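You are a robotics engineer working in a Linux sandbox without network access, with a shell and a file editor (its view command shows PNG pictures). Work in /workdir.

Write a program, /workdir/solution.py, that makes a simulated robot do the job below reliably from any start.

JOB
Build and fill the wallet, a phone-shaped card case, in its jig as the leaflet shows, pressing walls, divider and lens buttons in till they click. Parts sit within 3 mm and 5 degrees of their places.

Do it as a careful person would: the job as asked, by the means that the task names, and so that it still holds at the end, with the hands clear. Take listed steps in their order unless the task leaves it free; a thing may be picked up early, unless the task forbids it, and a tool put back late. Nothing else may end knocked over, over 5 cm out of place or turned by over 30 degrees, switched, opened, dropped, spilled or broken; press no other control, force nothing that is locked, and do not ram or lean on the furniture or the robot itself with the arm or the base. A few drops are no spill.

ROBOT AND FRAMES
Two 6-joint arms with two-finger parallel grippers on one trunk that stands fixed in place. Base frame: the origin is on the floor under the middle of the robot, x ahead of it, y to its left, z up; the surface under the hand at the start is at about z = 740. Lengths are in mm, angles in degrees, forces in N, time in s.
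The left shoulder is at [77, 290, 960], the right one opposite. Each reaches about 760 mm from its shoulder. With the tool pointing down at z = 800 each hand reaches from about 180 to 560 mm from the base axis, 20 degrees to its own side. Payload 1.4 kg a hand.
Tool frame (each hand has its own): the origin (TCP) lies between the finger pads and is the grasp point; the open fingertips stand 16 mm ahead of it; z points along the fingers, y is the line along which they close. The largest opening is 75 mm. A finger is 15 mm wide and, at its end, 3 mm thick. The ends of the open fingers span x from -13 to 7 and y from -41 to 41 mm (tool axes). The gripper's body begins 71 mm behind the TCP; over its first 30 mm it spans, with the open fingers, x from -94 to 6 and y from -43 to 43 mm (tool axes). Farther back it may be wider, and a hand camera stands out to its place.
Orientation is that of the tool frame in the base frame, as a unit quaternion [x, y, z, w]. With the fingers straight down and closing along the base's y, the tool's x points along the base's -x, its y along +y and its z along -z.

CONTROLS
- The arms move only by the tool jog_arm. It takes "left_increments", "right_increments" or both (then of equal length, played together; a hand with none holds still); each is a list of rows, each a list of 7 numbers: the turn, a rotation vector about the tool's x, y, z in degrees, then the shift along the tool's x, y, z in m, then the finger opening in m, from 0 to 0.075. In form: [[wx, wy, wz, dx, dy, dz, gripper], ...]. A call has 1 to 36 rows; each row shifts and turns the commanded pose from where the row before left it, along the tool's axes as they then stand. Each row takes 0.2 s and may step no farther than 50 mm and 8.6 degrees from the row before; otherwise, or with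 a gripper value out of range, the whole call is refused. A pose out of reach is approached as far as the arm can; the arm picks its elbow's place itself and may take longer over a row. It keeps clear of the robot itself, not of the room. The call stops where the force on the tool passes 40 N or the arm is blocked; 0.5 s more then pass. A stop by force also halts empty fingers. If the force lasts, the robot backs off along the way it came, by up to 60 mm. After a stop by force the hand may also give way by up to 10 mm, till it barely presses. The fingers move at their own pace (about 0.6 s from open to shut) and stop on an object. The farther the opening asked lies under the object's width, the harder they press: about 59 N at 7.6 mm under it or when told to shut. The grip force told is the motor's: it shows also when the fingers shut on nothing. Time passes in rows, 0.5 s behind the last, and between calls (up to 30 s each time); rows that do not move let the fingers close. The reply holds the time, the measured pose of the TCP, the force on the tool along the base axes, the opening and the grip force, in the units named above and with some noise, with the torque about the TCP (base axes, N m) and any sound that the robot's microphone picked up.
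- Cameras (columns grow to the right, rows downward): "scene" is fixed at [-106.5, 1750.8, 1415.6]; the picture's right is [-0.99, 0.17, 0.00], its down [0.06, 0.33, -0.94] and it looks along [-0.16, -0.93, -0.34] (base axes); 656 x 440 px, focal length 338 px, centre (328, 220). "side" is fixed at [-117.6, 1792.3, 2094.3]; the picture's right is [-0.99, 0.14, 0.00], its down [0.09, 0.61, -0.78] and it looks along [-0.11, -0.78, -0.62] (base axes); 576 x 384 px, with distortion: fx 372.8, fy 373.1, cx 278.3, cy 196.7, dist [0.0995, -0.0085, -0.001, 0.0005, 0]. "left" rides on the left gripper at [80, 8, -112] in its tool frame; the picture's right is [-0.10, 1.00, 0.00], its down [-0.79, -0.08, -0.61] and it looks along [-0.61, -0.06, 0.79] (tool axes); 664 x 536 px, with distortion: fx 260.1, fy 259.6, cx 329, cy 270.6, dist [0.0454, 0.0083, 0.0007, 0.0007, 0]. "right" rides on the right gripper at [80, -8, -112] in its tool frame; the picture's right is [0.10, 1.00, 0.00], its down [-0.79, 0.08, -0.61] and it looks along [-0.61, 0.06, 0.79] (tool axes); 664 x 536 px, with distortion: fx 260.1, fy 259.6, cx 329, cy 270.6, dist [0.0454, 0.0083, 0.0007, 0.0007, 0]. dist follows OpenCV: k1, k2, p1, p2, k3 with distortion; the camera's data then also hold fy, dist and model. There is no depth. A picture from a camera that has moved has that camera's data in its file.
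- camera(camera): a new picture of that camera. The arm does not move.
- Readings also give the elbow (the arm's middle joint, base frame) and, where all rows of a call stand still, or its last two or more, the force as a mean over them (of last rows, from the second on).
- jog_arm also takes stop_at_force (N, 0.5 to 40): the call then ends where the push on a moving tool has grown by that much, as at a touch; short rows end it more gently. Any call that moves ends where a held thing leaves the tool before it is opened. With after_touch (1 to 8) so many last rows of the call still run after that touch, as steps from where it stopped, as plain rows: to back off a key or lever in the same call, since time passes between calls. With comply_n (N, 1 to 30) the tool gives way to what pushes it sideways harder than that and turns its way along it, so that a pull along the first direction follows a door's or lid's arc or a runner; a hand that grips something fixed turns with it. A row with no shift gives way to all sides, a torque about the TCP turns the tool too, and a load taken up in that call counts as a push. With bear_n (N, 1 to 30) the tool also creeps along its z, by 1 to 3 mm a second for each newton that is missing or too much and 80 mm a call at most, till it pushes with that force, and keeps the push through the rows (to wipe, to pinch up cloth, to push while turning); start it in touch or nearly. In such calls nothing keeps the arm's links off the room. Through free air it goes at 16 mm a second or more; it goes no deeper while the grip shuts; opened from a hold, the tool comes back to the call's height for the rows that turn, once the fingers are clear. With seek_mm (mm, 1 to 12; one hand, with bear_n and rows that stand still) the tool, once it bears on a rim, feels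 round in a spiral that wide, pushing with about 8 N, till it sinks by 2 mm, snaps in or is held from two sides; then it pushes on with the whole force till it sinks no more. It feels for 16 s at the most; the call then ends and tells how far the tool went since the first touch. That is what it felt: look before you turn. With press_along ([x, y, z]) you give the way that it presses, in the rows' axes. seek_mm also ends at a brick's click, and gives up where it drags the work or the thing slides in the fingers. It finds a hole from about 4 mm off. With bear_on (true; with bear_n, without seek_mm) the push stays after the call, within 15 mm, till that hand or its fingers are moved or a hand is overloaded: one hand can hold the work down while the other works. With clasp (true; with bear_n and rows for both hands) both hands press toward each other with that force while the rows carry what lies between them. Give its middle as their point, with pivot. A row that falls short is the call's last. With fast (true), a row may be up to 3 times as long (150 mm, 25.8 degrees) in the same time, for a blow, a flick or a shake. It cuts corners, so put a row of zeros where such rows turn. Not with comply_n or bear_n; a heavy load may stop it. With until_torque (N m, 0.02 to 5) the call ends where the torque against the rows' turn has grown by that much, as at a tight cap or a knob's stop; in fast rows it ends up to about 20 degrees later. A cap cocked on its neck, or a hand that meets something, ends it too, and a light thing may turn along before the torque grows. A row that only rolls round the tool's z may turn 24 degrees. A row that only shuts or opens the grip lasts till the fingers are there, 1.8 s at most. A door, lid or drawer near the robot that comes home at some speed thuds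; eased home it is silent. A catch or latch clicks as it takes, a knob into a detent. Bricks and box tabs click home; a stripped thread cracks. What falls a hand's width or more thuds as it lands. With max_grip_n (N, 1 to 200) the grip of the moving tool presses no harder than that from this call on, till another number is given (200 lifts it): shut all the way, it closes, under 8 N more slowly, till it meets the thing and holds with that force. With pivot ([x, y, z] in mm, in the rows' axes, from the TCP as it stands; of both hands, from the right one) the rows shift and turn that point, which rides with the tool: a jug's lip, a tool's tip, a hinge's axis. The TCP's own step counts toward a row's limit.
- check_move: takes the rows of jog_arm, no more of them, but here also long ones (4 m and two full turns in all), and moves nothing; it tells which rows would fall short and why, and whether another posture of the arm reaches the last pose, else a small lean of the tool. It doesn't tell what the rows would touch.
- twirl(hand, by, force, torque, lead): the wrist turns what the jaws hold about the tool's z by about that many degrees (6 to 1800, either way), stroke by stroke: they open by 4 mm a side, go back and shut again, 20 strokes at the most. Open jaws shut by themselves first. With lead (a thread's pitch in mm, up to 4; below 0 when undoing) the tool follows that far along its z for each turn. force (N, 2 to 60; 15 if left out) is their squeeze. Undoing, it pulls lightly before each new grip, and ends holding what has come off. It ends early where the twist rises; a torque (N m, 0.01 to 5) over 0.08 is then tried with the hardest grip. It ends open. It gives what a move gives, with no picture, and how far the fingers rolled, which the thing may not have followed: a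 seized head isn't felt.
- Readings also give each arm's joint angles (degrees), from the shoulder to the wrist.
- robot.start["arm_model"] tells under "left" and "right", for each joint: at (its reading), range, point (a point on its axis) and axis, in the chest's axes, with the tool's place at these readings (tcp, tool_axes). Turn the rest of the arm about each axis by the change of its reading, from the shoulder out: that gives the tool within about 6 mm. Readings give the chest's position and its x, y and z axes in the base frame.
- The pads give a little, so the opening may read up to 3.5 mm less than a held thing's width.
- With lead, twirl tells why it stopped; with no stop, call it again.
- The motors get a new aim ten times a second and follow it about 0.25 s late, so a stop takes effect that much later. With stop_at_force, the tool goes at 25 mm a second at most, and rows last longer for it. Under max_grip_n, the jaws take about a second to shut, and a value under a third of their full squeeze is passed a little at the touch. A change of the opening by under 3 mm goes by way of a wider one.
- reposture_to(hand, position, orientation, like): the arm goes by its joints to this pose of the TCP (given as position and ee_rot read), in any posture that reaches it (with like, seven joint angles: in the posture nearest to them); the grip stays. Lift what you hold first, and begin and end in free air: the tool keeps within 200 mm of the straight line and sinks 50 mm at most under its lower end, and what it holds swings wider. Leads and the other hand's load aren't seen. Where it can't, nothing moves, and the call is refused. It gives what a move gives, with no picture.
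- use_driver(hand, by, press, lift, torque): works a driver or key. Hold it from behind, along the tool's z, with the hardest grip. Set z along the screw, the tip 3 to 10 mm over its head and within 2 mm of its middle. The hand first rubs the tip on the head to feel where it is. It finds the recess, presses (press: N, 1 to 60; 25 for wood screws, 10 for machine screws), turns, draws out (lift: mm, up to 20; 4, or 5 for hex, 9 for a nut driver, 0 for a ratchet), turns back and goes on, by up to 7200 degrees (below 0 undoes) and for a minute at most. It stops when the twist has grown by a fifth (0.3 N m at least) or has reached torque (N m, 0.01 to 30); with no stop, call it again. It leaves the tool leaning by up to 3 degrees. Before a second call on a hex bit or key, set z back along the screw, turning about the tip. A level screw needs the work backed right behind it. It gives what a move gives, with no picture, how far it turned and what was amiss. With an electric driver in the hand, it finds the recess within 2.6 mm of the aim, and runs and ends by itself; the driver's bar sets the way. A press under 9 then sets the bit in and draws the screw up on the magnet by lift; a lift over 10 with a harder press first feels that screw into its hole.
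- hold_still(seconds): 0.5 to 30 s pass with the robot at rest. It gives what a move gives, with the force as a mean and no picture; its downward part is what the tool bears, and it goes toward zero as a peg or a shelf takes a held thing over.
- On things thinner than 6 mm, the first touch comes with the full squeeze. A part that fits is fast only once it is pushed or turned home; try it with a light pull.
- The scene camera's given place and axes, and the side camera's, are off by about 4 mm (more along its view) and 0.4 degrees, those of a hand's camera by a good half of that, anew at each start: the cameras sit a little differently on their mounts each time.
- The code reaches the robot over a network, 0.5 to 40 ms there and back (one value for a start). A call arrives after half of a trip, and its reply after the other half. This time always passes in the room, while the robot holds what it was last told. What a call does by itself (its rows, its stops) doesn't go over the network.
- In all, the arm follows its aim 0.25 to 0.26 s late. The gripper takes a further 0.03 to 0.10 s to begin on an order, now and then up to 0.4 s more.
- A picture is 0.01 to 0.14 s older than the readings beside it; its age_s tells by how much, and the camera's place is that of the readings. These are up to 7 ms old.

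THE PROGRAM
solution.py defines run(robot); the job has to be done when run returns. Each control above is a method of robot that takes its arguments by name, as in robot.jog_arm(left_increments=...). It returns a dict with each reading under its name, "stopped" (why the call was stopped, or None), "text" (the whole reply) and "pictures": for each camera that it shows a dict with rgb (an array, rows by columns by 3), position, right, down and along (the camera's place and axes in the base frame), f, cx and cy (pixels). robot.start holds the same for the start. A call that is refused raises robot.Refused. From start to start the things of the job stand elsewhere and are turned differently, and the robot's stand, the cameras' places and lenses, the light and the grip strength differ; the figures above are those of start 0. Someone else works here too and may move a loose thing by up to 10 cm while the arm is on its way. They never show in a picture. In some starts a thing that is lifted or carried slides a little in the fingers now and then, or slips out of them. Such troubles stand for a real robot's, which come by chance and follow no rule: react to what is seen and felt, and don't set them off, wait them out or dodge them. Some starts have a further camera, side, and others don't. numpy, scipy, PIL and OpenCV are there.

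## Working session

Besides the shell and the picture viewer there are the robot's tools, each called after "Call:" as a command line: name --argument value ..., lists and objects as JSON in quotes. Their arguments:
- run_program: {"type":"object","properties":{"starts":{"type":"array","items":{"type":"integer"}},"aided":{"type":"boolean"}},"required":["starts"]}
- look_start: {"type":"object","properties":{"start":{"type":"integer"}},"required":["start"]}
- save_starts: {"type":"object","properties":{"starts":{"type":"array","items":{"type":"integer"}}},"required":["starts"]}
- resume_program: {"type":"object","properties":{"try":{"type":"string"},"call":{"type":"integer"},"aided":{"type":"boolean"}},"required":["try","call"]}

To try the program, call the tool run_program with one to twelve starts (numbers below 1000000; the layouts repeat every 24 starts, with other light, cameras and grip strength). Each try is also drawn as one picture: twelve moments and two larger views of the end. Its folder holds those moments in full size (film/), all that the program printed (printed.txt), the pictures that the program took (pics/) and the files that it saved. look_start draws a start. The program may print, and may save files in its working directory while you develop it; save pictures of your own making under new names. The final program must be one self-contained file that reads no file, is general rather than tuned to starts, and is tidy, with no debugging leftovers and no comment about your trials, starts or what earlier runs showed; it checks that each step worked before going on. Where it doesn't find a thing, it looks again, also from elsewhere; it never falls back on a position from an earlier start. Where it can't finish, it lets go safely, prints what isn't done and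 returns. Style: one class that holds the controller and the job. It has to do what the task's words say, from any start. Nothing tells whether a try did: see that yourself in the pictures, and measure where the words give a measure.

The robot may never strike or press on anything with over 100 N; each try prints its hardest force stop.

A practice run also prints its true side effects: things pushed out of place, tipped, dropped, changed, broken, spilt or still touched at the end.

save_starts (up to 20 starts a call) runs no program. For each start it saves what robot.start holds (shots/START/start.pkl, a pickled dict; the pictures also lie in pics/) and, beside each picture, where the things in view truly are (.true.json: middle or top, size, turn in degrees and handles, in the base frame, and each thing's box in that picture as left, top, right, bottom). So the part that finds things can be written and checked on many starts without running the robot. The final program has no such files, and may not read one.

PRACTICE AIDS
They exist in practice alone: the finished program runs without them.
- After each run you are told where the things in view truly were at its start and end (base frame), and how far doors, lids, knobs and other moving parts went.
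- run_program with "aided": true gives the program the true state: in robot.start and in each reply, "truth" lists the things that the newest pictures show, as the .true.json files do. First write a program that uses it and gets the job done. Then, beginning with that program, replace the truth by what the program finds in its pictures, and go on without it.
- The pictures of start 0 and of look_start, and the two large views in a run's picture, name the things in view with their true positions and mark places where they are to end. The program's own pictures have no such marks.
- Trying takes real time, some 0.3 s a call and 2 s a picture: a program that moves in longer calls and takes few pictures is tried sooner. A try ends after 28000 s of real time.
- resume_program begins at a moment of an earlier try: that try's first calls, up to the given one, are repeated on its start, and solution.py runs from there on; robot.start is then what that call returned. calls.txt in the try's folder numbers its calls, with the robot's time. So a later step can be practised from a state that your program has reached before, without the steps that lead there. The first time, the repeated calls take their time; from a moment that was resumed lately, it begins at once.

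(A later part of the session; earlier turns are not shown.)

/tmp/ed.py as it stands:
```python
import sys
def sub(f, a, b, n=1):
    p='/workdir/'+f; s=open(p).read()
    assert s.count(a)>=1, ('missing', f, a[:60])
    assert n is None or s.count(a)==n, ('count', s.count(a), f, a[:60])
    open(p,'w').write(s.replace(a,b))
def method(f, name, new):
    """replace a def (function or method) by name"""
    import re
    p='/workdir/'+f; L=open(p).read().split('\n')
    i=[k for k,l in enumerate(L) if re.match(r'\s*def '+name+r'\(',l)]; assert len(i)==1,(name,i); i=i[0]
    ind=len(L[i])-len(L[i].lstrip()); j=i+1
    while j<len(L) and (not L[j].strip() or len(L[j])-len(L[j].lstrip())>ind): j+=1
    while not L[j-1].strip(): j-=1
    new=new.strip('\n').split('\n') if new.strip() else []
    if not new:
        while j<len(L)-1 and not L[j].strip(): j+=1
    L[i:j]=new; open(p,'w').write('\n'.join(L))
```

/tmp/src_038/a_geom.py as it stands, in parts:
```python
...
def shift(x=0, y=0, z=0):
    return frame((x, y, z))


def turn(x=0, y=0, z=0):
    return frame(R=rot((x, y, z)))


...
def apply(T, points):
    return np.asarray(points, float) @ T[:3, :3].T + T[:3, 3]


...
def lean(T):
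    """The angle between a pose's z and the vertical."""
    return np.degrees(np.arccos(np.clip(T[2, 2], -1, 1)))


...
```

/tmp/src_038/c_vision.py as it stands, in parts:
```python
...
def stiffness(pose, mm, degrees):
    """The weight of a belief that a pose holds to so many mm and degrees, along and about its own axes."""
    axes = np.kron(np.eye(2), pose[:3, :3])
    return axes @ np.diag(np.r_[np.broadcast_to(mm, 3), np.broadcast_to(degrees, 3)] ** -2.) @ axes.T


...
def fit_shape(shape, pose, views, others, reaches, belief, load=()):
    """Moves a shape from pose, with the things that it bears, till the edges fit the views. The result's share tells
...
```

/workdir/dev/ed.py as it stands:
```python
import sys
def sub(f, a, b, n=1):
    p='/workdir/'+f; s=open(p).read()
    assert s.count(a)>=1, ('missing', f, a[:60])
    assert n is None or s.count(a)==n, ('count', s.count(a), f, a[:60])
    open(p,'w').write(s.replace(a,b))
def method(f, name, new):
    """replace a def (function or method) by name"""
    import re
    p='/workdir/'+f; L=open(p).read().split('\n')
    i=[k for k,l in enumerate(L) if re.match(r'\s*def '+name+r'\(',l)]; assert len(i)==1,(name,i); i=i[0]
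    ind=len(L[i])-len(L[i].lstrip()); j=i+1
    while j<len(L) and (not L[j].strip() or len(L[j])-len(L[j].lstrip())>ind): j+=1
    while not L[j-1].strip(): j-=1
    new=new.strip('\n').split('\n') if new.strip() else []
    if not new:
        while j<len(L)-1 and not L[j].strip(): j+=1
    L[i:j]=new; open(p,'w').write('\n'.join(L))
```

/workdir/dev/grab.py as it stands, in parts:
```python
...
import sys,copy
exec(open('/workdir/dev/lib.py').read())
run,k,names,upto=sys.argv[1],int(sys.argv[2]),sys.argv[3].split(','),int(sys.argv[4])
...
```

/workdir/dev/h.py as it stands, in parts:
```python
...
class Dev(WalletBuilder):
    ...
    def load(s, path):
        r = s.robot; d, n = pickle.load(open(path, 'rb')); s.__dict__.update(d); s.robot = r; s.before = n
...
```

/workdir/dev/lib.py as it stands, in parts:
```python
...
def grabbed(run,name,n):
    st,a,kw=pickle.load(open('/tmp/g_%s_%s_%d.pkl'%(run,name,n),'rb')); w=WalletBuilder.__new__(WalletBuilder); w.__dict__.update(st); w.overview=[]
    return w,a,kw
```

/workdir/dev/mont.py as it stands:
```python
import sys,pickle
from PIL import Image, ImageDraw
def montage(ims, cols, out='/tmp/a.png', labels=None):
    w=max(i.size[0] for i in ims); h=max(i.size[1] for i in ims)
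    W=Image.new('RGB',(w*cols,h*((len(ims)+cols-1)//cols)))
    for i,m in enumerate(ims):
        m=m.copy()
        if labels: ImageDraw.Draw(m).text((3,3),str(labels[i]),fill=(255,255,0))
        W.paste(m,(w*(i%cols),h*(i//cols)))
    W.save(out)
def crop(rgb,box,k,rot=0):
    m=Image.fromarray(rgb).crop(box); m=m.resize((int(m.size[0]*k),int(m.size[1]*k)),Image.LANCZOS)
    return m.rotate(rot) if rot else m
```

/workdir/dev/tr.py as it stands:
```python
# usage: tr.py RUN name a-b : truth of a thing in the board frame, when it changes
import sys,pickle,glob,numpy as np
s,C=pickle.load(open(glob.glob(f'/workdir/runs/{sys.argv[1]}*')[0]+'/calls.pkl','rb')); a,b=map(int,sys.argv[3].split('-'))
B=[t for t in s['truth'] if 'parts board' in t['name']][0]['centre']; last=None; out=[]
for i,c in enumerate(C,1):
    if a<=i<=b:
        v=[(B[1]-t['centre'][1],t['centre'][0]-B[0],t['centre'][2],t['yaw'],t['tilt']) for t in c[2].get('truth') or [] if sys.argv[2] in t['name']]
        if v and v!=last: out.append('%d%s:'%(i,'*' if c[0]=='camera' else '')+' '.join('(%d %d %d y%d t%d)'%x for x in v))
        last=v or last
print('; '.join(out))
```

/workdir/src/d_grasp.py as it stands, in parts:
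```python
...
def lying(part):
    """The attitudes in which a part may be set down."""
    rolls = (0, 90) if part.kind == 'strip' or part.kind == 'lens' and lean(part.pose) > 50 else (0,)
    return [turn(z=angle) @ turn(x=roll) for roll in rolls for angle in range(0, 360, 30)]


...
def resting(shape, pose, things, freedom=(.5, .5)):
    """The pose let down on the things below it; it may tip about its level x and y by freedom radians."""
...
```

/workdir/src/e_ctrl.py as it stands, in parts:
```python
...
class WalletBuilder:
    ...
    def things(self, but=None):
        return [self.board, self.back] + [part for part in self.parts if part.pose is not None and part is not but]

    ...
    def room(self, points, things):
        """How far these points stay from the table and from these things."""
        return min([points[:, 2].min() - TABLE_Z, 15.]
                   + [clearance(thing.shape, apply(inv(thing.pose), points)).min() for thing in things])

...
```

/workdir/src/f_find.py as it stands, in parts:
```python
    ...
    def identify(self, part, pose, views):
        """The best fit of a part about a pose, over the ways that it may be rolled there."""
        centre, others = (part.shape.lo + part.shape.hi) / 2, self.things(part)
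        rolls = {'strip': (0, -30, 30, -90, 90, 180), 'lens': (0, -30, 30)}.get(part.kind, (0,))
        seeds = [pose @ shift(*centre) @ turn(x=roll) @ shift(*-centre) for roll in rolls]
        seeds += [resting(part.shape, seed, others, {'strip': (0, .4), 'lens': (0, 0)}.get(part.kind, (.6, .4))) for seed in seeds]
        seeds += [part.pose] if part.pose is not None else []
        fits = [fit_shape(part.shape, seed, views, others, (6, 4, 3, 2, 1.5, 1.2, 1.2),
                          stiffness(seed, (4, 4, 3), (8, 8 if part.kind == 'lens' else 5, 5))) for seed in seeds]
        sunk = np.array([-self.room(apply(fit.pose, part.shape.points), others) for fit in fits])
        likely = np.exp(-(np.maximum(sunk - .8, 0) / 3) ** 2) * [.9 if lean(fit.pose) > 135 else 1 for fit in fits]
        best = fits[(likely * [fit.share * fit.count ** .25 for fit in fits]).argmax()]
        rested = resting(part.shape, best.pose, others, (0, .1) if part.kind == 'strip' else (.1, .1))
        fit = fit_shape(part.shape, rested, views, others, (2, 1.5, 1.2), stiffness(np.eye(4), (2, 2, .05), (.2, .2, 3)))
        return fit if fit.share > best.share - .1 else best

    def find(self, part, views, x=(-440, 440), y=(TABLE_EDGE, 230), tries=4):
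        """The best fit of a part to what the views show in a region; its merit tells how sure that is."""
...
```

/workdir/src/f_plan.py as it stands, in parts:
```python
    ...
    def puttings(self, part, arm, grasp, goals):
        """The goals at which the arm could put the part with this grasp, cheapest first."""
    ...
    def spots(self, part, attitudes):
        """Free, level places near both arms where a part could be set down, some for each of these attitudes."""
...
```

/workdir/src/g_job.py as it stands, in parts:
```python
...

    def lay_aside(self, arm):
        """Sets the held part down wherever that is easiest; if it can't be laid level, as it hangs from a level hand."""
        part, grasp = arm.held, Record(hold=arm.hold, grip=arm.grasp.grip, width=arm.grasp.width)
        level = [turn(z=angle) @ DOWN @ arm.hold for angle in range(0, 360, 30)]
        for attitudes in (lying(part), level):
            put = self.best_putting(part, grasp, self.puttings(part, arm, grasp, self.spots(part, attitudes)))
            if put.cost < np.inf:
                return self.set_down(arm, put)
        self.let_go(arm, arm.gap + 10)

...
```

```bash
cd /workdir; cat src/e_ctrl.py
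```

```text
# ---------------------------------------------------------------- the controller

class WalletBuilder:
    """Two arms, what is known about them and the parts, and the job."""

    def __init__(self, robot):
        self.robot, self.clicks, self.pops, self.reviewed_pops = robot, 0, 0, 0
        self.arms = [Record(name=name, side=side, own=slice(first, first + len(ARM_DOUBT)), q=None,
                            lag=np.zeros(6), opening=75., held=None)
                     for name, side, first in (('left', 1, 3), ('right', -1, 3 + len(ARM_DOUBT)))]
        self.errors = np.r_[450, 0, -90, np.zeros(2 * len(ARM_DOUBT))]
        self.doubt = np.diag(np.r_[300, 300, 90, ARM_DOUBT, ARM_DOUBT] ** 2)
        self.note(robot.start)
        for arm in self.arms:
            self.forget_aim(arm)
            read = make_view(robot.start['pictures'][arm.name]).read
            arm.mount = arm.given_mount = inv(arm_frames(arm.side, arm.q)[-1]) @ read
        self.board = Record(shape=board_shape(), pose=np.eye(4))
        self.back = Record(name='back', shape=back_shape(), pose=np.eye(4), seat=np.eye(4), done=True)
        self.parts, self.scenery, self.overview = make_parts(self.back), [], []
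        self.cover = next(part for part in self.parts if part.kind == 'cover')

    # ------------------------------------------------------------ where the hands are

    def listen(self, reply):
        """Counts the parts that were heard to click in and to pop loose."""
        heard = ' '.join(line for line in reply.get('text', '').splitlines() if line.startswith('heard'))
        self.clicks += heard.count('snap') + heard.count('click')
        self.pops += heard.count('pop')
        return reply

    def note(self, reply):
        """Takes over a reply's readings."""
        self.reply = self.listen(reply)
        for arm in self.arms:
            self.note_joints(arm, read_joints(arm.side, reply[arm.name + '_joint angles'], reply[arm.name + '_position']))
            arm.gap, arm.squeeze = reply[arm.name + '_finger_gap'], reply[arm.name + '_finger_force']
        self.carry()

    def note_joints(self, arm, q):
        """The farther an arm has moved, the less is left of what was learnt about it on the spot."""
        if arm.q is not None:
            moved = np.maximum(np.abs(q - arm.q) - .1, 0)
            kept, k = np.exp(-(moved + moved.mean()) / 60), np.arange(len(self.errors))[arm.own][PLAY]
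            self.errors[k] *= kept
            self.doubt[k] *= kept[:, None]
            self.doubt[:, k] *= kept
            self.doubt[k, k] += ARM_DOUBT[PLAY] ** 2 * (1 - kept ** 2)
        arm.q = q

    def carry(self):
        for arm in self.arms:
            if arm.held:
                arm.held.pose = self.tool(arm) @ arm.hold

    def other(self, arm):
        return self.arms[arm is self.arms[0]]

    def board_pose(self, errors=None):
        x, y, angle = (self.errors if errors is None else errors)[:3]
        return frame((x, y, 0), rot((0, 0, angle)))

    def tool(self, arm, q=None, errors=None):
        """Where the tool truly is at the joint readings q."""
        q, errors = arm.q if q is None else q, self.errors if errors is None else errors
        own = errors[arm.own]
        return inv(self.board_pose(errors)) @ shift(*own[-3:]) @ arm_frames(arm.side, q + joint_error(own, q, arm.pull))[-1]

    def joints(self, arm, pose):
        """The joint readings at which the tool truly has this pose."""
        own = self.errors[arm.own]
        true = arm_joints(arm.side, shift(*-own[-3:]) @ self.board_pose() @ pose)
        return true - joint_error(own, true - joint_error(own, true, arm.pull), arm.pull)

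    def jacobian(self, arm, point):
        return np.kron(np.eye(2), self.board_pose()[:3, :3].T) @ arm_jacobian(arm.side, arm.q, point)

    # ------------------------------------------------------------ looking

    def things(self, but=None):
        return [self.board, self.back] + [part for part in self.parts if part.pose is not None and part is not but]

    def picture(self, arm):
        view = make_view(self.listen(self.robot.camera(camera=arm.name))['pictures'][arm.name])
        view.pose = self.tool(arm) @ arm.mount
        for hand in self.arms:
            hide_hand(view, inv(self.tool(hand)) @ view.pose, hand.gap, hand is arm)
        return view

    def look(self, arm):
        view = self.picture(arm)
        self.locate(arm, view)
        return view

    def sensitivity(self, arm):
        """How the camera's pose changes with each of the errors."""
        camera, H = self.tool(arm) @ arm.mount, np.zeros((6, len(self.errors)))
        for k in (0, 1, 2, *np.arange(len(self.errors))[arm.own]):
            H[:, k] = offset(self.tool(arm, errors=self.errors + .01 * np.eye(len(self.errors))[k]) @ arm.mount, camera) / .01
        return H

    def marks(self):
        return [self.board, self.back] + [part for part in self.parts if part.landmark]

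    def locate(self, arm, view, start=None):
        """Finds from the board's edges where the camera was, and learns from that how the joints err."""
        guess, H = self.tool(arm) @ arm.mount, self.sensitivity(arm)
        upset = np.zeros(len(self.errors))
        upset[:3], upset[np.arange(len(self.errors))[arm.own][PLAY]] = (4, 4, 1), .5
        best, wide = None, self.doubt + np.diag(upset ** 2)
        for doubt, marks, enough in ((self.doubt, self.marks(), .6), (wide, self.marks(), .4), (wide, [self.board], 0)):
            spread = H @ doubt @ H.T + np.diag([.2 ** 2] * 3 + [.05 ** 2] * 3)
            found = search_camera(view, guess if start is None else start, guess, spread, marks, self.things())
            if best is None or found.trust > best[0].trust + .1:
                best = found, doubt, spread
            if best[0].trust > enough:
                break
        found, doubt, spread = best
        view.pose, view.trust = guess, found.trust
        if found.trust > .4:
            gain = doubt @ H.T @ np.linalg.inv(spread)
            self.doubt = doubt - gain @ (spread - np.linalg.inv(found.weight)) @ gain.T
            for _ in range(3):
                self.errors = self.errors + gain @ offset(found.pose, self.tool(arm) @ arm.mount)
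            view.pose = found.pose
            self.carry()

    def search_table(self, arm, view):
        """Locates a view by searching the whole table for the board."""
        guess, spread, best = view.pose, np.diag((12., 12, 12, 3, 3, 2)) ** 2, Record(trust=0.)
        for moved in search_board(view, self.things()):
            start = inv(moved) @ guess
            best = max(best, search_camera(view, start, start, spread, self.marks(), self.things()), key=lambda v: v.trust)
            if best.trust > .6:
                break
        if best.trust > .5:
            H, d = self.sensitivity(arm), offset(best.pose, guess)
            if d @ np.linalg.solve(H @ self.doubt @ H.T + np.eye(6), d) > 30 or self.doubt[0, 0] > 1e4:
                board = self.board_pose() @ guess @ inv(best.pose)
                self.errors[:3] = *board[:2, 3], heading(board)
                self.doubt[:3], self.doubt[:, :3] = 0, 0
                self.doubt[:3, :3] = np.diag((25., 25, 4)) ** 2
            self.locate(arm, view, best.pose)
        return view.trust > .5

    def find_board(self, arm):
        """Looks for the board from high above, from one place after another."""
        arm.opening = arm.opening if arm.held else 10.
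        self.rest(self.other(arm))
        for x, y, angle in ((400, 90, 0), (350, 200, -25), (420, 0, 0), (300, 120, 0), (400, 300, 20)):
            self.travel(arm, inv(self.board_pose()) @ shift(x, y * arm.side, 985) @ turn(z=angle * arm.side) @ DOWN)
            if self.search_table(arm, self.picture(arm)):
                return True
        return False

    def calibrate(self, arm):
        """Finds the fingertips in the hand's camera, against the white back."""
        self.rest(self.other(arm))
        best = 0.
        for x, y, angle in ((-12, -10, 90), (-40, -10, 90), (15, -10, 90), (-20, 0, 90 - 40 * arm.side)):
            arm.opening = 60.
            self.travel(arm, shift(x, y, 805) @ turn(z=angle) @ turn(y=-15) @ DOWN)
            shots = [(self.look(arm), arm.gap)]
            self.set_opening(arm, 10)
            shots.append((self.picture(arm), arm.gap))
            mount, share = fit_mount(arm.given_mount, shots)
            if share > best:
                arm.mount, best = mount, share
            self.locate(arm, shots[1][0])
            if best > .6:
                break
        return best

    def inspect(self, point, distance, arms=None, sights=((0, 0, 1),), unlike=()):
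        """Looks at a point from about this far and from one of the directions sights, but unlike the views given."""
        options = []
        for arm, angle, tilt, aside in itertools.product(arms or self.arms, range(-30, 211, 30), range(-15, 61, 15), (-.5, 0, .5)):
            spot = apply(arm.mount, distance * unit(np.array((aside, -.42, 1))))
            pose = shift(*point) @ turn(z=angle) @ turn(y=-tilt) @ DOWN @ shift(*-spot)
            sight = unit((pose @ arm.mount)[:3, 3] - point)
            cost = 12 * (1 - (np.array(sights) @ sight).max()) + abs(aside) + np.abs(self.joints(arm, pose) - arm.q).max() / 100
            cost += sum(6 * max(0, 1 - norm(sight - unit(view.pose[:3, 3] - point)) / .6) for view in unlike)
            options.append((cost + self.strain(arm, pose), arm, pose))
        for cost, arm, pose in sorted(options, key=lambda option: option[0]):
            points, other = apply(pose, self.body(arm, 10)), self.other(arm)
            if cost == np.inf or points[:, 2].min() < 782 or self.room(points, self.scenery) < 15:
                continue
            if in_trunk(apply(self.board_pose(), np.linspace((pose @ arm.mount)[:3, 3], point - (0, 30, 0), 20))):
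                continue
            if other.held and min(self.arms_apart(arm, q) for q in self.route(arm, pose)[::-2]) < 30:
                continue
            if not other.held:
                self.rest(other)
            arm.opening = 10.
            self.travel(arm, pose)
            return self.look(arm)
        return self.inspect(point, distance * 1.2, arms, sights, unlike) if distance < 450 else None

    def refit(self, part, views, belief, reaches=REACHES, load=()):
        """Fits a part to the views about its known pose."""
        return fit_shape(part.shape, part.pose, views, self.things(part), reaches, belief, load)

    def follow(self, host, views):
        """Refits a part that bears others. It has some play, and takes them along."""
        load = [part for part in self.parts if part.done and (part.host is host or host is self.back)]
        fit = self.refit(host, views, stiffness(host.pose, (.6, .6, .02), (1e-3, 1e-3, .3)), (2.5, 1.8, 1.3, 1.2),
                         [part for part in load if part.landmark])
        if fit.share > .4:
            moved = fit.pose @ inv(host.pose)
            for thing in [host] + load:
                thing.pose = moved @ thing.pose

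    # ------------------------------------------------------------ moving

    def jog(self, arm, aims, **options):
        """Sends the arm's aim through these joint angles, a row or more for each. False where it was stopped. The robot
        rounds each row, so they are rounded here, and the next row makes up for it."""
        rows = []
        for aim in aims:
            arm.aim = np.clip(aim, *JOINT_RANGE.T)
            pose = arm_frames(arm.side, arm.aim)[-1]
            way = offset(pose, arm.sent)
            for left in range(int(max(norm(way[:3]) / 45, norm(way[3:]) / 8)) + 1, 0, -1):
                step = inv(arm.sent) @ pose
                spin, move = (rotvec(step) / left).round(2), (step[:3, 3] / left).round(1)
                arm.sent = arm.sent @ frame(move, rot(spin))
                rows.append([*spin, *move / 1000, arm.opening / 1000])
        for first in range(0, len(rows), 36):
            self.note(self.robot.jog_arm(**{arm.name + '_increments': np.array(rows[first:first + 36]).tolist()}, **options))
            if self.reply['stopped'] or 'short by' in self.reply['text']:
                self.forget_aim(arm)
                return False
        return True

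    def forget_aim(self, arm):
        arm.aim, arm.sent, arm.pull, arm.aim_known = arm.q, arm_frames(arm.side, arm.q)[-1], np.zeros(6), False

    def drive(self, arm, path):
        """Moves through joint readings in free air, leading each joint by the friction that holds it back."""
        q, aims = arm.q, [arm.aim]
        for goal in path:
            moves = np.abs(goal - q) > .1
            q, arm.pull = np.where(moves, goal, q), np.where(moves, np.sign(goal - q), arm.pull)
            aims.append(np.where(moves, q + arm.pull * FRICTION + arm.lag, aims[-1]))
        return self.jog(arm, aims[1:] + aims[-1:])

    def line(self, arm, start, end, step):
        """Joint readings along a straight line, step mm apart."""
        d = offset(end, start)
        n = int(max(norm(d[:3]), 5 * norm(d[3:])) / step) + 1
        return [self.joints(arm, nudge(start, d * (i + 1) / n)) for i in range(n)]

    def glide(self, arm, pose, step=8.):
        return self.drive(arm, self.line(arm, self.tool(arm), pose, step))

    def route(self, arm, pose):
        """Joint readings for the way to a pose: up, over everything, and down."""
        start, goal, points = self.tool(arm), self.joints(arm, pose), self.body(arm)
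        n = int(max(np.abs(goal - arm.q).max() / 7.5, norm(pose[:3, 3] - start[:3, 3]) / 40)) + 1
        over = [self.tool(arm, arm.q + (goal - arm.q) * i / n) for i in range(n + 1)]
        over = [shift(z=max(0, SAFE_Z - apply(T, points)[:, 2].min())) @ T for T in over]
        path = [self.joints(arm, T) for T in over]
        for i, T in enumerate(over[1:-1], 1):
            while meets_trunk(arm.side, path[i]) and T[2, 3] < 900:
                T = shift(z=15) @ T
                path[i] = self.joints(arm, T)
        return self.line(arm, start, over[0], 15) + path + path[-1:] + self.line(arm, over[-1], pose, 15)

    def travel(self, arm, pose):
        if not arm.aim_known:
            self.fix_aim(arm)
        return self.drive(arm, self.route(arm, pose))

    def fix_aim(self, arm):
        """Steps are told from the last aim, which a stop leaves unknown; a move to a given pose sets it again."""
        low = apply(self.tool(arm), self.body(arm))[:, 2].min()
        if low < SAFE_Z:
            self.glide(arm, shift(z=SAFE_Z - low) @ self.tool(arm))
        self.forget_aim(arm)
        try:
            self.note(self.robot.reposture_to(hand=arm.name, position=arm.sent[:3, 3].tolist(),
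                                              orientation=Rotation.from_matrix(arm.sent[:3, :3]).as_quat().tolist(),
                                              like=list(self.reply[arm.name + '_joint angles'])))
        except self.robot.Refused:
            return
        arm.aim_known = True

    def rest(self, arm):
        pose = inv(self.board_pose()) @ shift(250, 340 * arm.side, 960) @ DOWN
        if not near(self.tool(arm), pose, 40, 20):
            self.travel(arm, pose)

    def rock(self, arm, goal, point):
        """Goes to joint readings nearby. The joints stick and slip, so they are rocked to rest, in the way that moves
        this point of the tool least. The shoulder would sway it too far: it stays stuck, or else all are just driven."""
        if abs(goal[1] - arm.q[1]) > .01:
            moved = self.drive(arm, [arm.q + share * (goal - arm.q) for share in (.4, .7, .9, 1)])
        else:
            signs = np.array(list(itertools.product((-1, 1), repeat=6))) * (1, 0, 1, 1, 1, 1)
            sway = signs * (.3 * FRICTION + .25) @ self.jacobian(arm, point).T * (1, 1, 2, 1, 1, 1)
            swing, arm.pull = signs[norm(sway).argmin()] * (FRICTION + .25), np.zeros(6)
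            moved = self.jog(arm, [goal + arm.lag + size * swing for size in (.7, .65, -.6, -.55, 0)])
        if moved:
            arm.lag = np.clip(arm.lag + .15 * np.clip(goal - arm.q, -.6, .6), -.6, .6)

    def converge(self, arm, miss, goal, point, tries, host=None):
        """Rocks toward goal() till a picture confirms that miss() is under 1; it asks a little less with each try.
        The pictures also show whether the host of the goal has moved."""
        for attempt in range(1, tries + 1):
            self.rock(arm, goal(), point)
            if miss() < 1 + attempt / tries / 2 and not arm.pull.any() or attempt == tries:
                view = self.look(arm)
                if host:
                    self.follow(host, [view])
                if miss() < 1 + attempt / tries / 2:
                    return True
        return miss() < 2

    def settle(self, arm, pose, within, hold=TIP, tries=24, host=None):
        """Brings the tool to a pose, a frame on it within so many mm along its level axes and degrees about them.
        The other joints make up for a shoulder that is stuck a little off."""
        base, others = host or self.board, [0, 2, 3, 4, 5]
        relative, level = inv(base.pose) @ pose, turn(z=np.degrees(np.arctan2(*(pose @ hold)[:2, 1])))

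        def miss():
            return np.abs(offset(level @ self.tool(arm) @ hold, level @ base.pose @ relative @ hold) / within).max()

        def goal():
            q, J = self.joints(arm, base.pose @ relative), self.jacobian(arm, hold[:3, 3]) * np.c_[[1, 1, 1, .3, .3, 1]]
            if abs(arm.q[1] - q[1]) > .6:
                return self.joints(arm, shift(z=1.5) @ base.pose @ relative)
            q[others] -= np.linalg.lstsq(J[:, others], J[:, 1] * (arm.q[1] - q[1]), rcond=None)[0]
            return np.r_[q[0], arm.q[1], q[2:]]

        return self.converge(arm, miss, goal, hold[:3, 3], tries, host)

    def set_opening(self, arm, opening, **options):
        arm.opening = float(np.clip(opening, 0, 75))
        return self.jog(arm, [arm.aim], **options)

    def push(self, arm, newtons, point):
        """What to add to the aim for a point of the tool to press straight down with this force."""
        return -np.degrees(self.jacobian(arm, point)[2]) * newtons / 1000 / SPRING

    # ------------------------------------------------------------ keeping clear

    def body(self, arm, gap=None):
        """Points on the hand and on what it holds, in the tool's frame."""
        points = hand_points(arm.gap if gap is None else gap)
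        return points if arm.held is None else np.vstack([points, apply(arm.hold, arm.held.shape.points[::6])])

    def room(self, points, things):
        """How far these points stay from the table and from these things."""
        return min([points[:, 2].min() - TABLE_Z, 15.]
                   + [clearance(thing.shape, apply(inv(thing.pose), points)).min() for thing in things])

    def arms_apart(self, arm, q):
        """How far an arm at the joint readings q stays from the other one."""
        other, to_board = self.other(arm), inv(self.board_pose())
        hands = apply(self.tool(arm, q), hand_points(10)), apply(self.tool(other), self.body(other))
        links = apply(to_board, arm_spine(arm.side, q)), apply(to_board, arm_spine(other.side, other.q))
        return min(apart(*hands), apart(hands[0], links[1]) - 45, apart(links[0], hands[1]) - 45, apart(*links) - 90)

    def strain(self, arm, pose):
        """How unwelcome a tool pose is to the arm, which is unsteady when stretched; infinite where it can't get there
        or 25 mm above."""
        low = self.joints(arm, pose)
        if joint_room(low) < 2.5:
            return np.inf
        room = min(joint_room(low), joint_room(self.joints(arm, shift(z=25) @ pose)))
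        return np.inf if room < 2.5 or meets_trunk(arm.side, low) else 30 / room + max(0, -30 - low[2]) / 4
```

```bash
cd /workdir; cat dev/lib.py; cat > /tmp/t.py <<'E'
exec(open('/workdir/dev/lib.py').read())
r='038_start2'
w,a,kw=grabbed(r,'lay_aside',459); arm=w.arms[1]
print(arm.held.name, np.round(arm.hold,2))
for s in w.spots(arm.held, lying(arm.held))[:30:4]: print(s[:3,3].round(1), lean(s).round())
grasp = Record(hold=arm.hold, grip=arm.grasp.grip, width=arm.grasp.width)
print(len(w.puttings(arm.held, arm, grasp, w.spots(arm.held, lying(arm.held)))))
w,a,kw=grabbed(r,'find',466)
part=a[0]
old=w.identify
import types
def ident(part,pose,views):
    centre, others = (part.shape.lo + part.shape.hi) / 2, w.things(part)
    rolls = {'strip': (0, -30, 30, -90, 90, 180), 'lens': (0, -30, 30)}.get(part.kind, (0,))
    seeds = [pose @ shift(*centre) @ turn(x=roll) @ shift(*-centre) for roll in rolls]
    seeds += [resting(part.shape, seed, others, {'strip': (0, .4), 'lens': (0, 0)}.get(part.kind, (.6, .4))) for seed in seeds]
    fits = [fit_shape(part.shape, seed, views, others, (6, 4, 3, 2, 1.5, 1.2, 1.2),
                          stiffness(seed, (4, 4, 3), (8, 8 if part.kind == 'lens' else 5, 5))) for seed in seeds]
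    for f in fits: print('  ',round(lean(f.pose)),apply(f.pose,centre).round(1),round(f.share,2),round(f.count),round(-w.room(apply(f.pose, part.shape.points), others),1))
    return old(part,pose,views)
w.identify=ident
f=w.find(*a,**kw); print('466',f.score,f.share,lean(f.pose),apply(f.pose,(0,0,1.8)))
E
python3 /tmp/t.py; python3 dev/tr.py 038_start2 divider 460-470
```

```text
import glob,pickle,json,time,os
exec(compile("".join(open(f).read() for f in sorted(glob.glob("/workdir/src/*.py"))),"src","exec"))
exec(open('/workdir/dev/mont.py').read())
np.set_printoptions(suppress=True,linewidth=200,precision=2)
def overlay(view,things,others,k=2,c=None,w=100,gam=.7):
    im=np.array(Image.fromarray(np.clip((view.rgb/255.)**gam*255,0,255).astype(np.uint8)).resize([int(x*k) for x in view.size],Image.LANCZOS))
    for i,t in enumerate(things):
        e=visible_edges(view,t,others)
        for p in (project(view,apply(t.pose,e.points))+.5)*k-.5:
            cv2.circle(im,(int(round(p[0]*8)),int(round(p[1]*8))),5,[(255,0,0),(0,255,0),(0,255,255)][i%3],-1,cv2.LINE_AA,3)
    im=Image.fromarray(im)
    return im if c is None else im.crop([int(k*x) for x in (c[0]-w,c[1]-w*.75,c[0]+w,c[1]+w*.75)])
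class Fake:
    def __init__(s,start): s.start=start; s.pic=None
    def camera(s,camera): return s.pic or s.start
def start_of(n): return pickle.load(open(f'/workdir/shots/{n}/start.pkl','rb'))
def truth_of(n):
    T={}
    for f in glob.glob(f'/workdir/shots/{n}/pics/*.true.json'):
        for t in json.load(open(f))['things']: T[t['name'],tuple(t['centre'])]=t
    return list(T.values())
def load_run(run):
    d=glob.glob(f'/workdir/runs/{run}*')[0]
    S,C=pickle.load(open(d+'/calls.pkl','rb'))
    fs=[f for f in sorted(glob.glob(d+'/pics/*.png'),key=lambda f:int(os.path.basename(f).split('_')[0])) if not os.path.basename(f).startswith('000')]
    class Lazy(dict):
        def __missing__(s,k): return np.array(Image.open(s['file']).convert('RGB'))
    for c in S.get('pictures',{}): S['pictures'][c]=Lazy(S['pictures'][c],file=f'{d}/pics/000_{c}.png')
    cams=[c for c in C if c[0]=='camera']
    for c,f in zip(cams,fs[-len(cams):]):
        h=c[1]['camera']; c[2]['pictures'][h]=Lazy(c[2]['pictures'][h],file=f)
    return d,S,C
class Replay:
    class Refused(Exception): pass
    def __init__(s,run): s.dir,s.start,s.C=load_run(run); s.i=0; s.stop=10**9
    def __getattr__(s,name):
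        def call(**kw):
            if s.i>=min(s.stop,len(s.C)): raise StopIteration
            c=s.C[s.i]; s.i+=1
            assert c[0]==name,(s.i,c[0],name)
            return c[2]
        return call
def revive(d):
    v=Record(**d); v.image=cv2.GaussianBlur(v.rgb.astype(np.float32),(0,0),.6); return v
def shown(run,name): return [revive(d) for d in pickle.load(open(glob.glob(f'/workdir/runs/{run}*')[0]+f'/show_{name}.pkl','rb'))]
def unpack(d):
    d=dict(d); d['rgb']=cv2.imdecode(d.pop('png'),1); d['hidden']=cv2.imdecode(d.pop('hid'),0); return revive(d)
SURVEYS=[0,1,2,4,6,7,8,9,11,12,15,23]
def survey_of(n):
    D=pickle.load(open(glob.glob(f'/workdir/runs/*_start{n}/survey.pkl')[-1],'rb'))
    w=WalletBuilder(Fake(start_of(n))); w.errors[:3]=D['board']
    D['views']=[unpack(v) for v in D['survey']]; D['first']=[unpack(v) for v in D['first']]
    return w,D
def state(path):
    w=WalletBuilder.__new__(WalletBuilder); d,n=pickle.load(open('/workdir/runs/'+path+'.pkl','rb')); w.__dict__.update(d)
    for p, q in zip(w.parts, make_parts(w.back)): p.shape, p.seat, p.merit = q.shape, q.seat, getattr(p,'merit',0)
    return w
def grabbed(run,name,n):
    st,a,kw=pickle.load(open('/tmp/g_%s_%s_%d.pkl'%(run,name,n),'rb')); w=WalletBuilder.__new__(WalletBuilder); w.__dict__.update(st); w.overview=[]
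    return w,a,kw
divider [[ 0.48  0.88 -0.   -3.47]
 [ 0.   -0.   -1.    3.  ]
 [-0.88  0.48 -0.   35.12]
 [ 0.    0.    0.    1.  ]]
[ -75.  -174.   742.4] 0.0
[ -72.  -165.   742.4] 0.0
[-114.  -189.   742.4] 0.0
[ -75.  -174.   742.4] 0.0
[ -72.  -165.   742.4] 0.0
[-114.  -189.   742.4] 0.0
[ -75.  -172.2  742.2] 90.0
[ -73.6 -164.1  742.2] 90.0
0
   3 [-107.  -193.3  742.4] 0.78 134 1.9
   14 [-108.2 -192.8  742.3] 0.92 157 2.1
   6 [-106.8 -193.3  742.1] 0.92 161 2.2
   126 [-109.6 -192.6  747.5] 0.44 108 -1.6
   58 [-107.  -193.1  742. ] 0.31 91 1.3
   176 [-107.1 -193.2  744.8] 0.75 148 -0.3
   3 [-107.  -193.3  742.3] 0.78 134 2.0
   14 [-108.2 -192.8  742.2] 0.92 157 2.2
   6 [-106.8 -193.3  742. ] 0.92 161 2.3
   126 [-109.5 -192.6  746.2] 0.41 103 -0.1
   58 [-107.  -193.1  741.9] 0.32 91 1.4
   176 [-107.1 -193.2  744.7] 0.75 148 -0.2
466 0.6215844750404358 0.9183883526272472 14.178211094196437 [-108.17 -192.85  742.27]
460:(-107 -193 744 y-109 t180)
```

```bash
cd /workdir; cat dev/h.py; ls runs/037_start8 | head -40; tail -3 runs/037_start8/calls.txt | cut -c1-200; cat dev/res.sh dev/full.py
```

```text
# ================================================================ dev harness
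import pickle, time, os, sys, traceback
np.set_printoptions(suppress=True, linewidth=200, precision=2)
LOG = []; FITS = 'fits'; CAP = 330
def log(*a):
    LOG.append(' '.join(str(x) for x in a))
    with open('live.txt', 'a') as f: f.write(LOG[-1] + '\n')
class Proxy:
    def __init__(s, robot):
        s.r = robot; s.start = robot.start; s.Refused = robot.Refused; s.calls = []; s.limit = 9999; s.truth = robot.start.get('truth')
    def __getattr__(s, name):
        def call(**kw):
            if len(s.calls) > s.limit: raise RuntimeError('CAP')
            t = time.time(); r = getattr(s.r, name)(**kw)
            if r.get('truth'): s.truth = r['truth']
            s.calls.append((name, kw, {k: ({c: {a: b for a, b in p.items() if a != 'rgb'} for c, p in v.items()} if k == 'pictures' else v) for k, v in r.items()}, time.time() - t))
            return r
        return call
def odd(text):
    return [l for l in text.split('\n') if l and not l.startswith(('left_', 'right_', 'clock', 'chest', 'right joints', 'left joints', 'truth'))]
class Dev(WalletBuilder):
    def n(s): return len(s.robot.calls) + getattr(s, 'before', 0)
    def jog(s, arm, aims, **o):
        ok = super().jog(arm, aims, **o)
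        log(s.n(), 'jog', arm.name[0], len(aims), o or '', 'tip', (s.tool(arm) @ TIP)[:3, 3], 'F', np.array(s.reply[arm.name + '_force']), 'gap', arm.gap, s.reply[arm.name + '_finger_force'], s.reply['stopped'] or '', *odd(s.reply['text']))
        return ok
    def locate(s, arm, view, *a):
        g = s.tool(arm); super().locate(arm, view, *a)
        log(s.n(), 'look', arm.name[0], 'trust %.2f' % view.trust, 'innov', offset(s.tool(arm) @ TIP, g @ TIP))
    def converge(s, arm, miss, *a):
        n = s.n(); ok = super().converge(arm, miss, *a)
        log('   converge', ok, s.n() - n, '%.2f' % miss())
        return ok
    def refit(s, part, views, *a, **k):
        f = super().refit(part, views, *a, **k)
        log('   refit', part.name, len(views), 'share %.2f n %d' % (f.share, f.count), 'moved', offset(f.pose, part.pose))
        for v in views: s.draw(v, [f], part.name, part)
        return f
    def find(s, part, views, *a, **k):
        f = super().find(part, views, *a, **k)
        if not f.merit: log('>> find', s.n(), part.name, 'NONE'); return f
        c = apply(f.pose, (part.shape.lo + part.shape.hi) / 2)
        log('>> find', s.n(), part.name, len(views), '%.2f/%.2f' % (f.score, f.share), 'lean %.0f' % lean(f.pose), c.round(), s.near_truth(part, f.pose) or '')
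        for v in sorted([v for v in views if v], key=lambda v: norm(v.pose[:3, 3] - c))[:2]: s.draw(v, [f], part.name, part)
        return f
    def lose(s, part): log('>> LOSE', s.n(), part.name); super().lose(part)
    def sight(s, part):
        m = super().sight(part); t = s.near_truth(part, part.seat); log('>> sight', s.n(), m, t or '')
        if part.kind in ('sim', 'pin'):
            vs = [{k: x for k, x in vars(v).items() if k != 'image'} for v in s.last_views]
            pickle.dump((vs, [p is part for p in s.parts].index(True), [p.pose for p in s.parts], s.back.pose, [p.done for p in s.parts], t, m), open('case_%d.pkl' % s.n(), 'wb'))
        s.last_views = None
        return m
    def follow(s, host, views):
        p = host.pose; super().follow(host, views); log('>> follow', s.n(), host.name, misplaced_(host.pose, host.seat))
    def tuck(s, part, *a): log('>> TUCK', s.n(), a[1]); super().tuck(part, *a)
    def rub(s, part, *a): log('>> RUB', s.n(), part.name, *a); super().rub(part, *a)
    def park(s, part): log('>> PARK', s.n(), part.name); super().park(part)
    def lay_aside(s, arm): log('>> ASIDE', s.n()); super().lay_aside(arm)
    def hand_over(s, way): log('>> HANDOVER', s.n()); r = super().hand_over(way); log('>> handed', s.n(), r and r.name); return r
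    def calibrate(s, arm): r = super().calibrate(arm); log('>> calib', s.n(), r, offset(arm.mount, arm.given_mount)); return r
    def near_truth(s, part, pose):
        c = apply(s.board_pose() @ pose, (part.shape.lo + part.shape.hi) / 2)
        ts = [t for t in s.robot.truth or [] if TRUE_NAME(part) in t['name']]
        t = min(ts, key=lambda t: norm(t['centre'] - c), default=None)
        return t and (t['centre'], t['yaw'], t['tilt'])
    def take(s, part, way):
        log('>> TAKE', s.n(), part.name, way.arm.name, 'cost %.1f' % way.cost, 'open %.0f %.0f' % (way.take.opening, way.put.opening), 'grip', way.grasp.grip[:3, 3], 'tilt %.0f' % lean(way.grasp.hand @ DOWN), 'H' if way.second else '')
        ok = super().take(part, way); log('>> took', s.n(), ok, 'gap', way.arm.gap, offset(way.arm.hold @ way.grasp.grip, way.grasp.hold @ way.grasp.grip) if ok else '')
        return ok
    def measure(s, arm, *a):
        h, part = arm.hold, arm.held; ok = super().measure(arm, *a); log('>> measure', s.n(), ok, *a, 'changed', offset(arm.hold @ arm.grasp.grip, h @ arm.grasp.grip))
        return ok
    def close_ups(s, *a):
        s.last_views = None; v = super().close_ups(*a); s.last_views = v; return v
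    def land(s, arm, hold, goal, *a):
        n = s.n(); r = super().land(arm, hold, goal, *a); s.landed = goal if arm.held else None; log('>> land', n, s.n(), 'Fz', s.reply[arm.name + '_force'][2], 'clicks', s.clicks, s.pops, offset(inv(goal) @ s.tool(arm) @ hold, np.eye(4))[:3])
        return r
    def review(s): log('>> REVIEW', s.n()); s.robot.limit = len(s.robot.calls) + CAP; super().review(); s.last_views = None
    def press_home(s, part, *a): log('>> PRESS', s.n(), part.name); super().press_home(part, *a)
    def hover_over(s, arm, goal):
        n = s.n(); ok = super().hover_over(arm, goal); log('>> hover', n, s.n(), ok, misplaced(arm.held, goal)); return ok
    def look(s, arm):
        v = super().look(arm)
        if getattr(s, 'landed', None) is not None and arm.held: log('>>    at', misplaced(arm.held, s.landed))
        s.landed = None
        return v
    def install(s, part):
        s.last_views = None; s.robot.limit = len(s.robot.calls) + CAP; s.keep('k%d' % [p is part for p in s.parts].index(True)); ok = super().install(part)
        log('>> DONE' if ok else '>> FAILED', s.n(), part.name, s.near_truth(part, part.seat) or '', 'clock', s.reply['clock']); return ok
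    def draw(s, view, fits, name, part=None):
        k = 3; c = project(view, apply(fits[0].pose, (fits[0].shape.lo + fits[0].shape.hi) / 2))
        pts = project(view, apply(fits[0].pose, fits[0].shape.points)); w = int(np.clip(np.abs(pts - c).max() + 15, 45, 200)); k = 170 / w
        M = np.array([[k, 0, -(c[0] - w) * k], [0, k, -(c[1] - .8 * w) * k]])
        im = cv2.warpAffine(((view.rgb / 255.) ** .8 * 255).astype(np.uint8), M, (340, 272), flags=cv2.INTER_CUBIC)
        for f in fits:
            e = visible_edges(view, f, [t for t in s.things() if t is not part])
            for p in project(view, apply(f.pose, e.points)) @ M[:, :2].T + M[:, 2]:
                cv2.circle(im, (int(p[0] * 8), int(p[1] * 8)), 5, (255, 0, 0), -1, cv2.LINE_AA, 3)
        cv2.putText(im, '%d %s %.2f' % (s.n(), name, fits[0].share), (3, 14), 0, .45, (255, 255, 0))
        os.makedirs(FITS, exist_ok=True); cv2.imwrite('%s/%04d_%d.jpg' % (FITS, s.n(), len(LOG)), im[..., ::-1], [1, 93])
    def keep(s, name):
        r = s.robot; s.robot = None
        pickle.dump((s.__dict__, len(r.calls) + getattr(s, 'before', 0)), open(name + '.pkl', 'wb')); s.robot = r
        log('KEEP', name, len(r.calls) + getattr(s, 'before', 0))
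    def load(s, path):
        r = s.robot; d, n = pickle.load(open(path, 'rb')); s.__dict__.update(d); s.robot = r; s.before = n
    def true(s, name):
        out = []
        for t in s.robot.truth:
            if name in t['name']: out.append(t)
        return out
def run(robot):
    p = Proxy(robot); t0 = time.time()
    try:
        experiment(p)
    except Exception:
        log(traceback.format_exc()); print(traceback.format_exc()[-300:])
    open('log.txt', 'w').write('\n'.join(LOG) + '\n')
    pickle.dump(({k: ({c: {a: b for a, b in q.items() if a != 'rgb'} for c, q in v.items()} if k == 'pictures' else v) for k, v in p.start.items()}, p.calls), open('calls.pkl', 'wb'))
    print('calls', len(p.calls), 'real %.0f s' % (time.time() - t0), 'in calls %.0f s' % sum(c[3] for c in p.calls))
def resumed(robot, path):
    w = Dev.__new__(Dev); w.robot = robot; w.load('/workdir/runs/' + path + '.pkl'); w.note(robot.start); return w
def misplaced_(a, b): return offset(inv(b) @ a, np.eye(4))[[0, 1, 5]]
def TRUE_NAME(part): return {'strip': 'divider' if 'div' in part.name else 'long wall', 'lens': 'lens', 'cover': 'cover', 'insert': 'insert', 'pin': 'eject'}.get(part.kind, ' '.join(part.name.split()[:2]).replace(' card', ' travel'))
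calls.pkl
calls.txt
case_133.pkl
case_174.pkl
case_218.pkl
case_537.pkl
case_545.pkl
case_553.pkl
film
film.png
fits
k0.pkl
k1.pkl
k10.pkl
k11.pkl
k12.pkl
k13.pkl
k2.pkl
k3.pkl
k4.pkl
k5.pkl
k6.pkl
k7.pkl
k8.pkl
k9.pkl
live.txt
log.txt
pics
printed.txt
solution.py
803 1473.1 s jog_arm
804 1473.1 s camera
805 1478.1 s jog_arm
#!/bin/bash
# usage: dev/res.sh RUN [from] : compact story of a run
for d in /workdir/runs/$1*; do echo "== $(basename $d)"; grep -E "took.*False|>> +at |sight|DONE|FAIL|RUB|TUCK|LOSE|PARK|ASIDE|HANDOVER|handed|^[A-Za-z]*Error|pop|snap|PRESS|REVIEW" $d/live.txt | python3 -c "
import sys,re
out=[]
for l in sys.stdin:
    l=re.sub(r'\s+',' ',l).strip().replace('>> ','').replace('[ ','[').replace(' ]',']').replace('.0,',',').replace('.0]',']')
    if 'heard' in l: l=l.split()[0]+' '+l[l.index('heard')+7:].upper()
    elif l.startswith('at'): l='at['+' '.join('%.1f'%float(x) for x in re.findall(r'-?\d+\.?\d*',l)[:3])+']'
    elif l.startswith('sight') and 'None' not in l:
        v=re.findall(r'-?\d+\.?\d*',l); l='sight%s[%.1f %.1f %.1f|%.0f %.0f %.0f]t%s'%(v[0],*map(float,v[1:7]),v[-1] if len(v)>7 else '')
    elif l.startswith(('DONE','FAILED')): l=re.sub(r' \(.*| clock.*','',l)+'\n'
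    out.append(l)
print(' '.join(out).replace('\n ','\n').strip()[:${2:-3000}])
"; done
def experiment(robot):
    if not RESUME: return Dev(robot).work()
    w = resumed(robot, RESUME)
    for part in w.parts[FIRST:LAST]:
        if not w.install(part): log('>> FAILED', part.name); break
```

```bash
cd /workdir; cat src/d_arm.py
```

```text
# ---------------------------------------------------------------- an arm

DOWN, TIP = turn(y=180), shift(2, 0, 12.5)
PAD, FINGER_END = 7.2, 16.5                          # half a fingertip's width, and its end along the tool's z
JOINT_RANGE = np.array([(-100, 100), (-88, 118), (-88, 85), (-178, -2), (-88, 88), (-118, 118)], float)
FRICTION = np.array([.2, .85, .3, .15, .25, .22])    # how far a joint trails its aim, in degrees
SPRING = np.radians([80, 80, 80, 10, 10, 10])        # N m for each degree that it is held back

# What may be wrong with an arm's readings, as standard deviations: for each joint its zero, its sag, its
# backlash and what changes from place to place; and where the shoulder sits.
ARM_DOUBT = np.r_[[1.6] * 6, .5, 1, 1, 1, .7, .4, [.1] * 6, [.25] * 6, [2] * 3]
PLAY = slice(18, 24)


def arm_frames(side, q):
    """The shoulder, the elbow, the wrist's two joints and the tool (base frame); side is 1 on the left, else -1."""
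    shoulder = frame((60, 300 * side, 960), rot((0, 0, q[0]))) @ frame((20, 0, 0), rot((0, q[1], 0)))
    elbow = shoulder @ frame((0, 0, 264), rot((0, q[2], 0)))
    pitch = elbow @ frame((245, 0, 60), rot((0, q[3], 0)))
    wrist = pitch @ frame((0, 0, -74), rot((q[4], 0, 0)) @ rot((0, 0, q[5])))
    return shoulder, elbow, pitch, wrist, wrist @ frame((-44, 0, -166.3), DOWN[:3, :3])


def arm_jacobian(side, q, point):
    """How a point of the tool's frame shifts and the tool turns for a degree of each joint (base frame)."""
    shoulder, elbow, pitch, wrist, tool = arm_frames(side, q)
    axes = np.array([(0, 0, 1), shoulder[:3, 1], elbow[:3, 1], pitch[:3, 1], pitch[:3, 0], wrist[:3, 2]])
    pivots = np.array([(60, 300 * side, 960), shoulder[:3, 3], elbow[:3, 3], pitch[:3, 3], wrist[:3, 3], wrist[:3, 3]])
    return np.c_[np.radians(np.cross(axes, apply(tool, point) - pivots)), axes].T


def read_joints(side, angles, position):
    """The joint readings in this file's signs, refined by the finer reading of the tool's place."""
    q = (np.delete(np.array(angles, float), 2) - (0, 0, 90, 90, 90, 0)) * (-side, 1, 1, 1, side, side)
    J = arm_jacobian(side, q, (0, 0, 0))[:3]
    return q + J.T @ np.linalg.solve(J @ J.T + 3 * np.eye(3), position - arm_frames(side, q)[-1][:3, 3])


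def arm_joints(side, T):
    """The joint angles for a tool pose in the base frame; beyond reach the elbow's angle leaves its range."""
    x, y, z = apply(T, (-44, 0, -166.3)) - (60, 300 * side, 960)
    yaw = np.degrees(np.arctan2(y, x))
    M = rot((0, 0, -yaw)) @ T[:3, :3] @ DOWN[:3, :3]
    pitch = np.arctan2(M[0, 2], M[2, 2])
    out, up, forearm = np.hypot(x, y) - 20 + 74 * np.sin(pitch), z + 74 * np.cos(pitch), np.hypot(245, 60)
    reach = (out * out + up * up - 264 ** 2 - forearm ** 2) / (2 * 264 * forearm)
    bend = np.arccos(np.clip(reach, -1, 1))
    shoulder = np.arctan2(out, up) - np.arctan2(forearm * np.sin(bend), 264 + forearm * np.cos(bend))
    elbow = bend - np.arctan2(245, 60) - 10 * max(reach - 1, 0)
    return np.r_[yaw, np.degrees((shoulder, elbow, pitch - shoulder - elbow, -np.arcsin(np.clip(M[1, 2], -1, 1)),
                                  np.arctan2(M[1, 0], M[1, 1])))]


def joint_room(q):
    """Degrees to the nearest joint limit; the straight elbow counts as one."""
    return min((q - JOINT_RANGE[:, 0]).min(), (JOINT_RANGE[:, 1] - q).min(), (q[2] + 76) / 4)


def joint_error(errors, q, pull):
    """How far the joints truly are from their readings q; pull is the way that each was last drawn."""
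    upper, fore, hand, across = np.sin(np.radians((q[1], q[1] + q[2] + 76, -q[1:4].sum(), q[4])))
    load = (q[0] / 60, upper + .7 * fore + .25 * hand - 1.2, fore + .35 * hand - .8, hand, across, q[5] / 90)
    return errors[:6] + errors[6:12] * load + errors[12:18] * pull + errors[PLAY]


# A finger as two hulls in the tool's frame, y counted outward from its pad.
FINGER = (((7, 0, 15), (7, 2.3, 15), (-2, 0, 15), (-12, 0, 5), (6, 7.5, -6), (6, 1, -6), (-20, 0, -4)),
          ((6, 7.5, -6), (5, 27, -40), (5, 28, -50), (5, 27, -62), (5, 4, -62), (-46, 0, -43), (-20, 0, -4), (6, 1, -6)))


def finger_edges(gap):
    """Points on the outline of both fingertips, the way that each edge runs, and which finger it is on."""
    points = [(7 - s, 2.45 + 4.85 * s, 14.8 - 22 * s) for s in np.linspace(.1, .85, 14)] + [(7, y, 14.8) for y in (.6, 1, 1.3)]
    along = [(-1, 4.85, -22)] * 14 + [(0, 1, 0)] * 3
    side = np.repeat((1, -1), len(points))
    mirror = np.c_[np.ones(len(side)), side, np.ones(len(side))]
    return (np.tile(points, (2, 1)) + (0, gap / 2, 0)) * mirror, unit(np.tile(along, (2, 1)) * mirror) * side[:, None], side


def fit_mount(mount, shots):
    """Corrects a camera's place on its hand from (view, gap) pairs of the fingers before something bright."""
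    tip, d = np.array((7., 0, 16)), np.zeros(7)
    belief = np.diag(np.array((3, 3, 3, .3, .3, .3, .4)) ** -2.)
    for reach in (8, 6, 4, 2.5, 1.5, 1.2, 1.2):
        weight, pull, fits = belief.copy(), -belief @ d, []
        for view, gap in shots:
            points, along, side = finger_edges(gap + 2 * d[6])
            points = (points - tip) @ rot(d[3:6]).T + tip + d[:3]
            step = np.full((len(side), 3), 80.)
            miss, strength, moves = match_edges(Record(**{**vars(view), 'pose': mount}), points, along, step, reach)
            J = np.c_[moves, np.radians(np.cross(points - tip, moves)), moves[:, 1] * side]
            w = 2 * np.clip(strength / 25, 0, 1) ** 2 * np.clip(1 - (miss / reach / 1.5) ** 2, 0, 1) ** 2
            weight, pull = weight + J.T @ (J * w[:, None]), pull + J.T @ (w * miss)
            fits += list((strength > 15) & (np.abs(miss) < .5))
        d += np.linalg.solve(weight, pull)
    return inv(frame(tip + d[:3], rot(d[3:6])) @ frame(-tip)) @ mount, np.mean(fits)


def finger_points():
    heights = np.array((FINGER_END, 14.5, 12, 9, 6, 2, -3, -10, -20, -32, -45, -60))
    backs = np.interp(heights, (-43, -10, 6, FINGER_END), (-46, -25, -12.5, -PAD))
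    outers = np.interp(heights, (-40, -6, FINGER_END), (27, 7.5, 3))
    return np.array([(x, y, z) for z, back, outer in zip(heights, backs, outers)
                     for x in np.linspace(back, PAD, 7) for y in (0, outer)])


FINGER_POINTS = finger_points()
BODY_POINTS = np.array([*itertools.product((-94, -60, -25, 8), (-48, -24, 0, 24, 48), (-70, -100)),
                        *itertools.product((-80, -8), (-35, 35), (-135, -190)),
                        *itertools.product((40, 65, 98), (-30, 0, 30), (-96, -135))], float)


def hand_points(gap):
    """Points all over a hand, in the tool's frame."""
    finger = FINGER_POINTS + (0, gap / 2, 0)
    return np.vstack([finger, finger * (1, -1, 1), BODY_POINTS])


def arm_spine(side, q):
    """Points along an arm's links (base frame) that have about 45 mm of arm round them."""
    shoulder, elbow, pitch, wrist, tool = arm_frames(side, q)
    return np.vstack([np.linspace(shoulder[:3, 3], elbow[:3, 3], 4), apply(elbow, np.linspace((30, 0, 60), (245, 0, 60), 5)),
                      apply(pitch, [(25, 0, -50)]), apply(tool, [(-44, 0, -166), (-44, 0, -115)])])


def in_trunk(points):
    """Whether any of these points (base frame) lies in the slab that the arms stand on."""
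    return ((points[:, 0] < 165) & (points[:, 2] < 856)).any()


def meets_trunk(side, q):
    """Whether the hand meets the robot itself at these joint angles, or its camera can't see past that."""
    points = np.vstack([hand_points(40), np.linspace((80, 0, -112), (40, 0, 20), 12)])
    return in_trunk(apply(arm_frames(side, q)[-1], points)) or q[1] < -30 or -side * q[0] > 80
```

```bash
cd /workdir; cat runs/037_start8/printed.txt | tail -3; cat runs/037_start11/printed.txt | tail -2; python3 - <<'E'
import pickle,collections
S,C=pickle.load(open('/workdir/runs/037_start8/calls.pkl','rb'))
d=collections.defaultdict(list)
for c in C: d[c[0]].append(c[3])
for k,v in d.items(): print(k,len(v),round(sum(v)))
E
python3 - <<'E'
exec(open('/workdir/dev/ed.py').read())
sub('src/f_find.py',"np.exp(-(np.maximum(sunk - .8, 0) / 3) ** 2)","np.exp(-(np.maximum(sunk - .8, 0) / 2) ** 2)")
E
df -h /workdir | tail -1; du -sh runs
```

```text
The wallet is built and filled.
calls 805 real 1655 s in calls 1478 s

calls 805 real 1688 s in calls 1517 s
reposture_to 3 2
jog_arm 552 1272
camera 250 203
/dev/vda        252G  6.3G   75G   8% /
4.5G	runs
```

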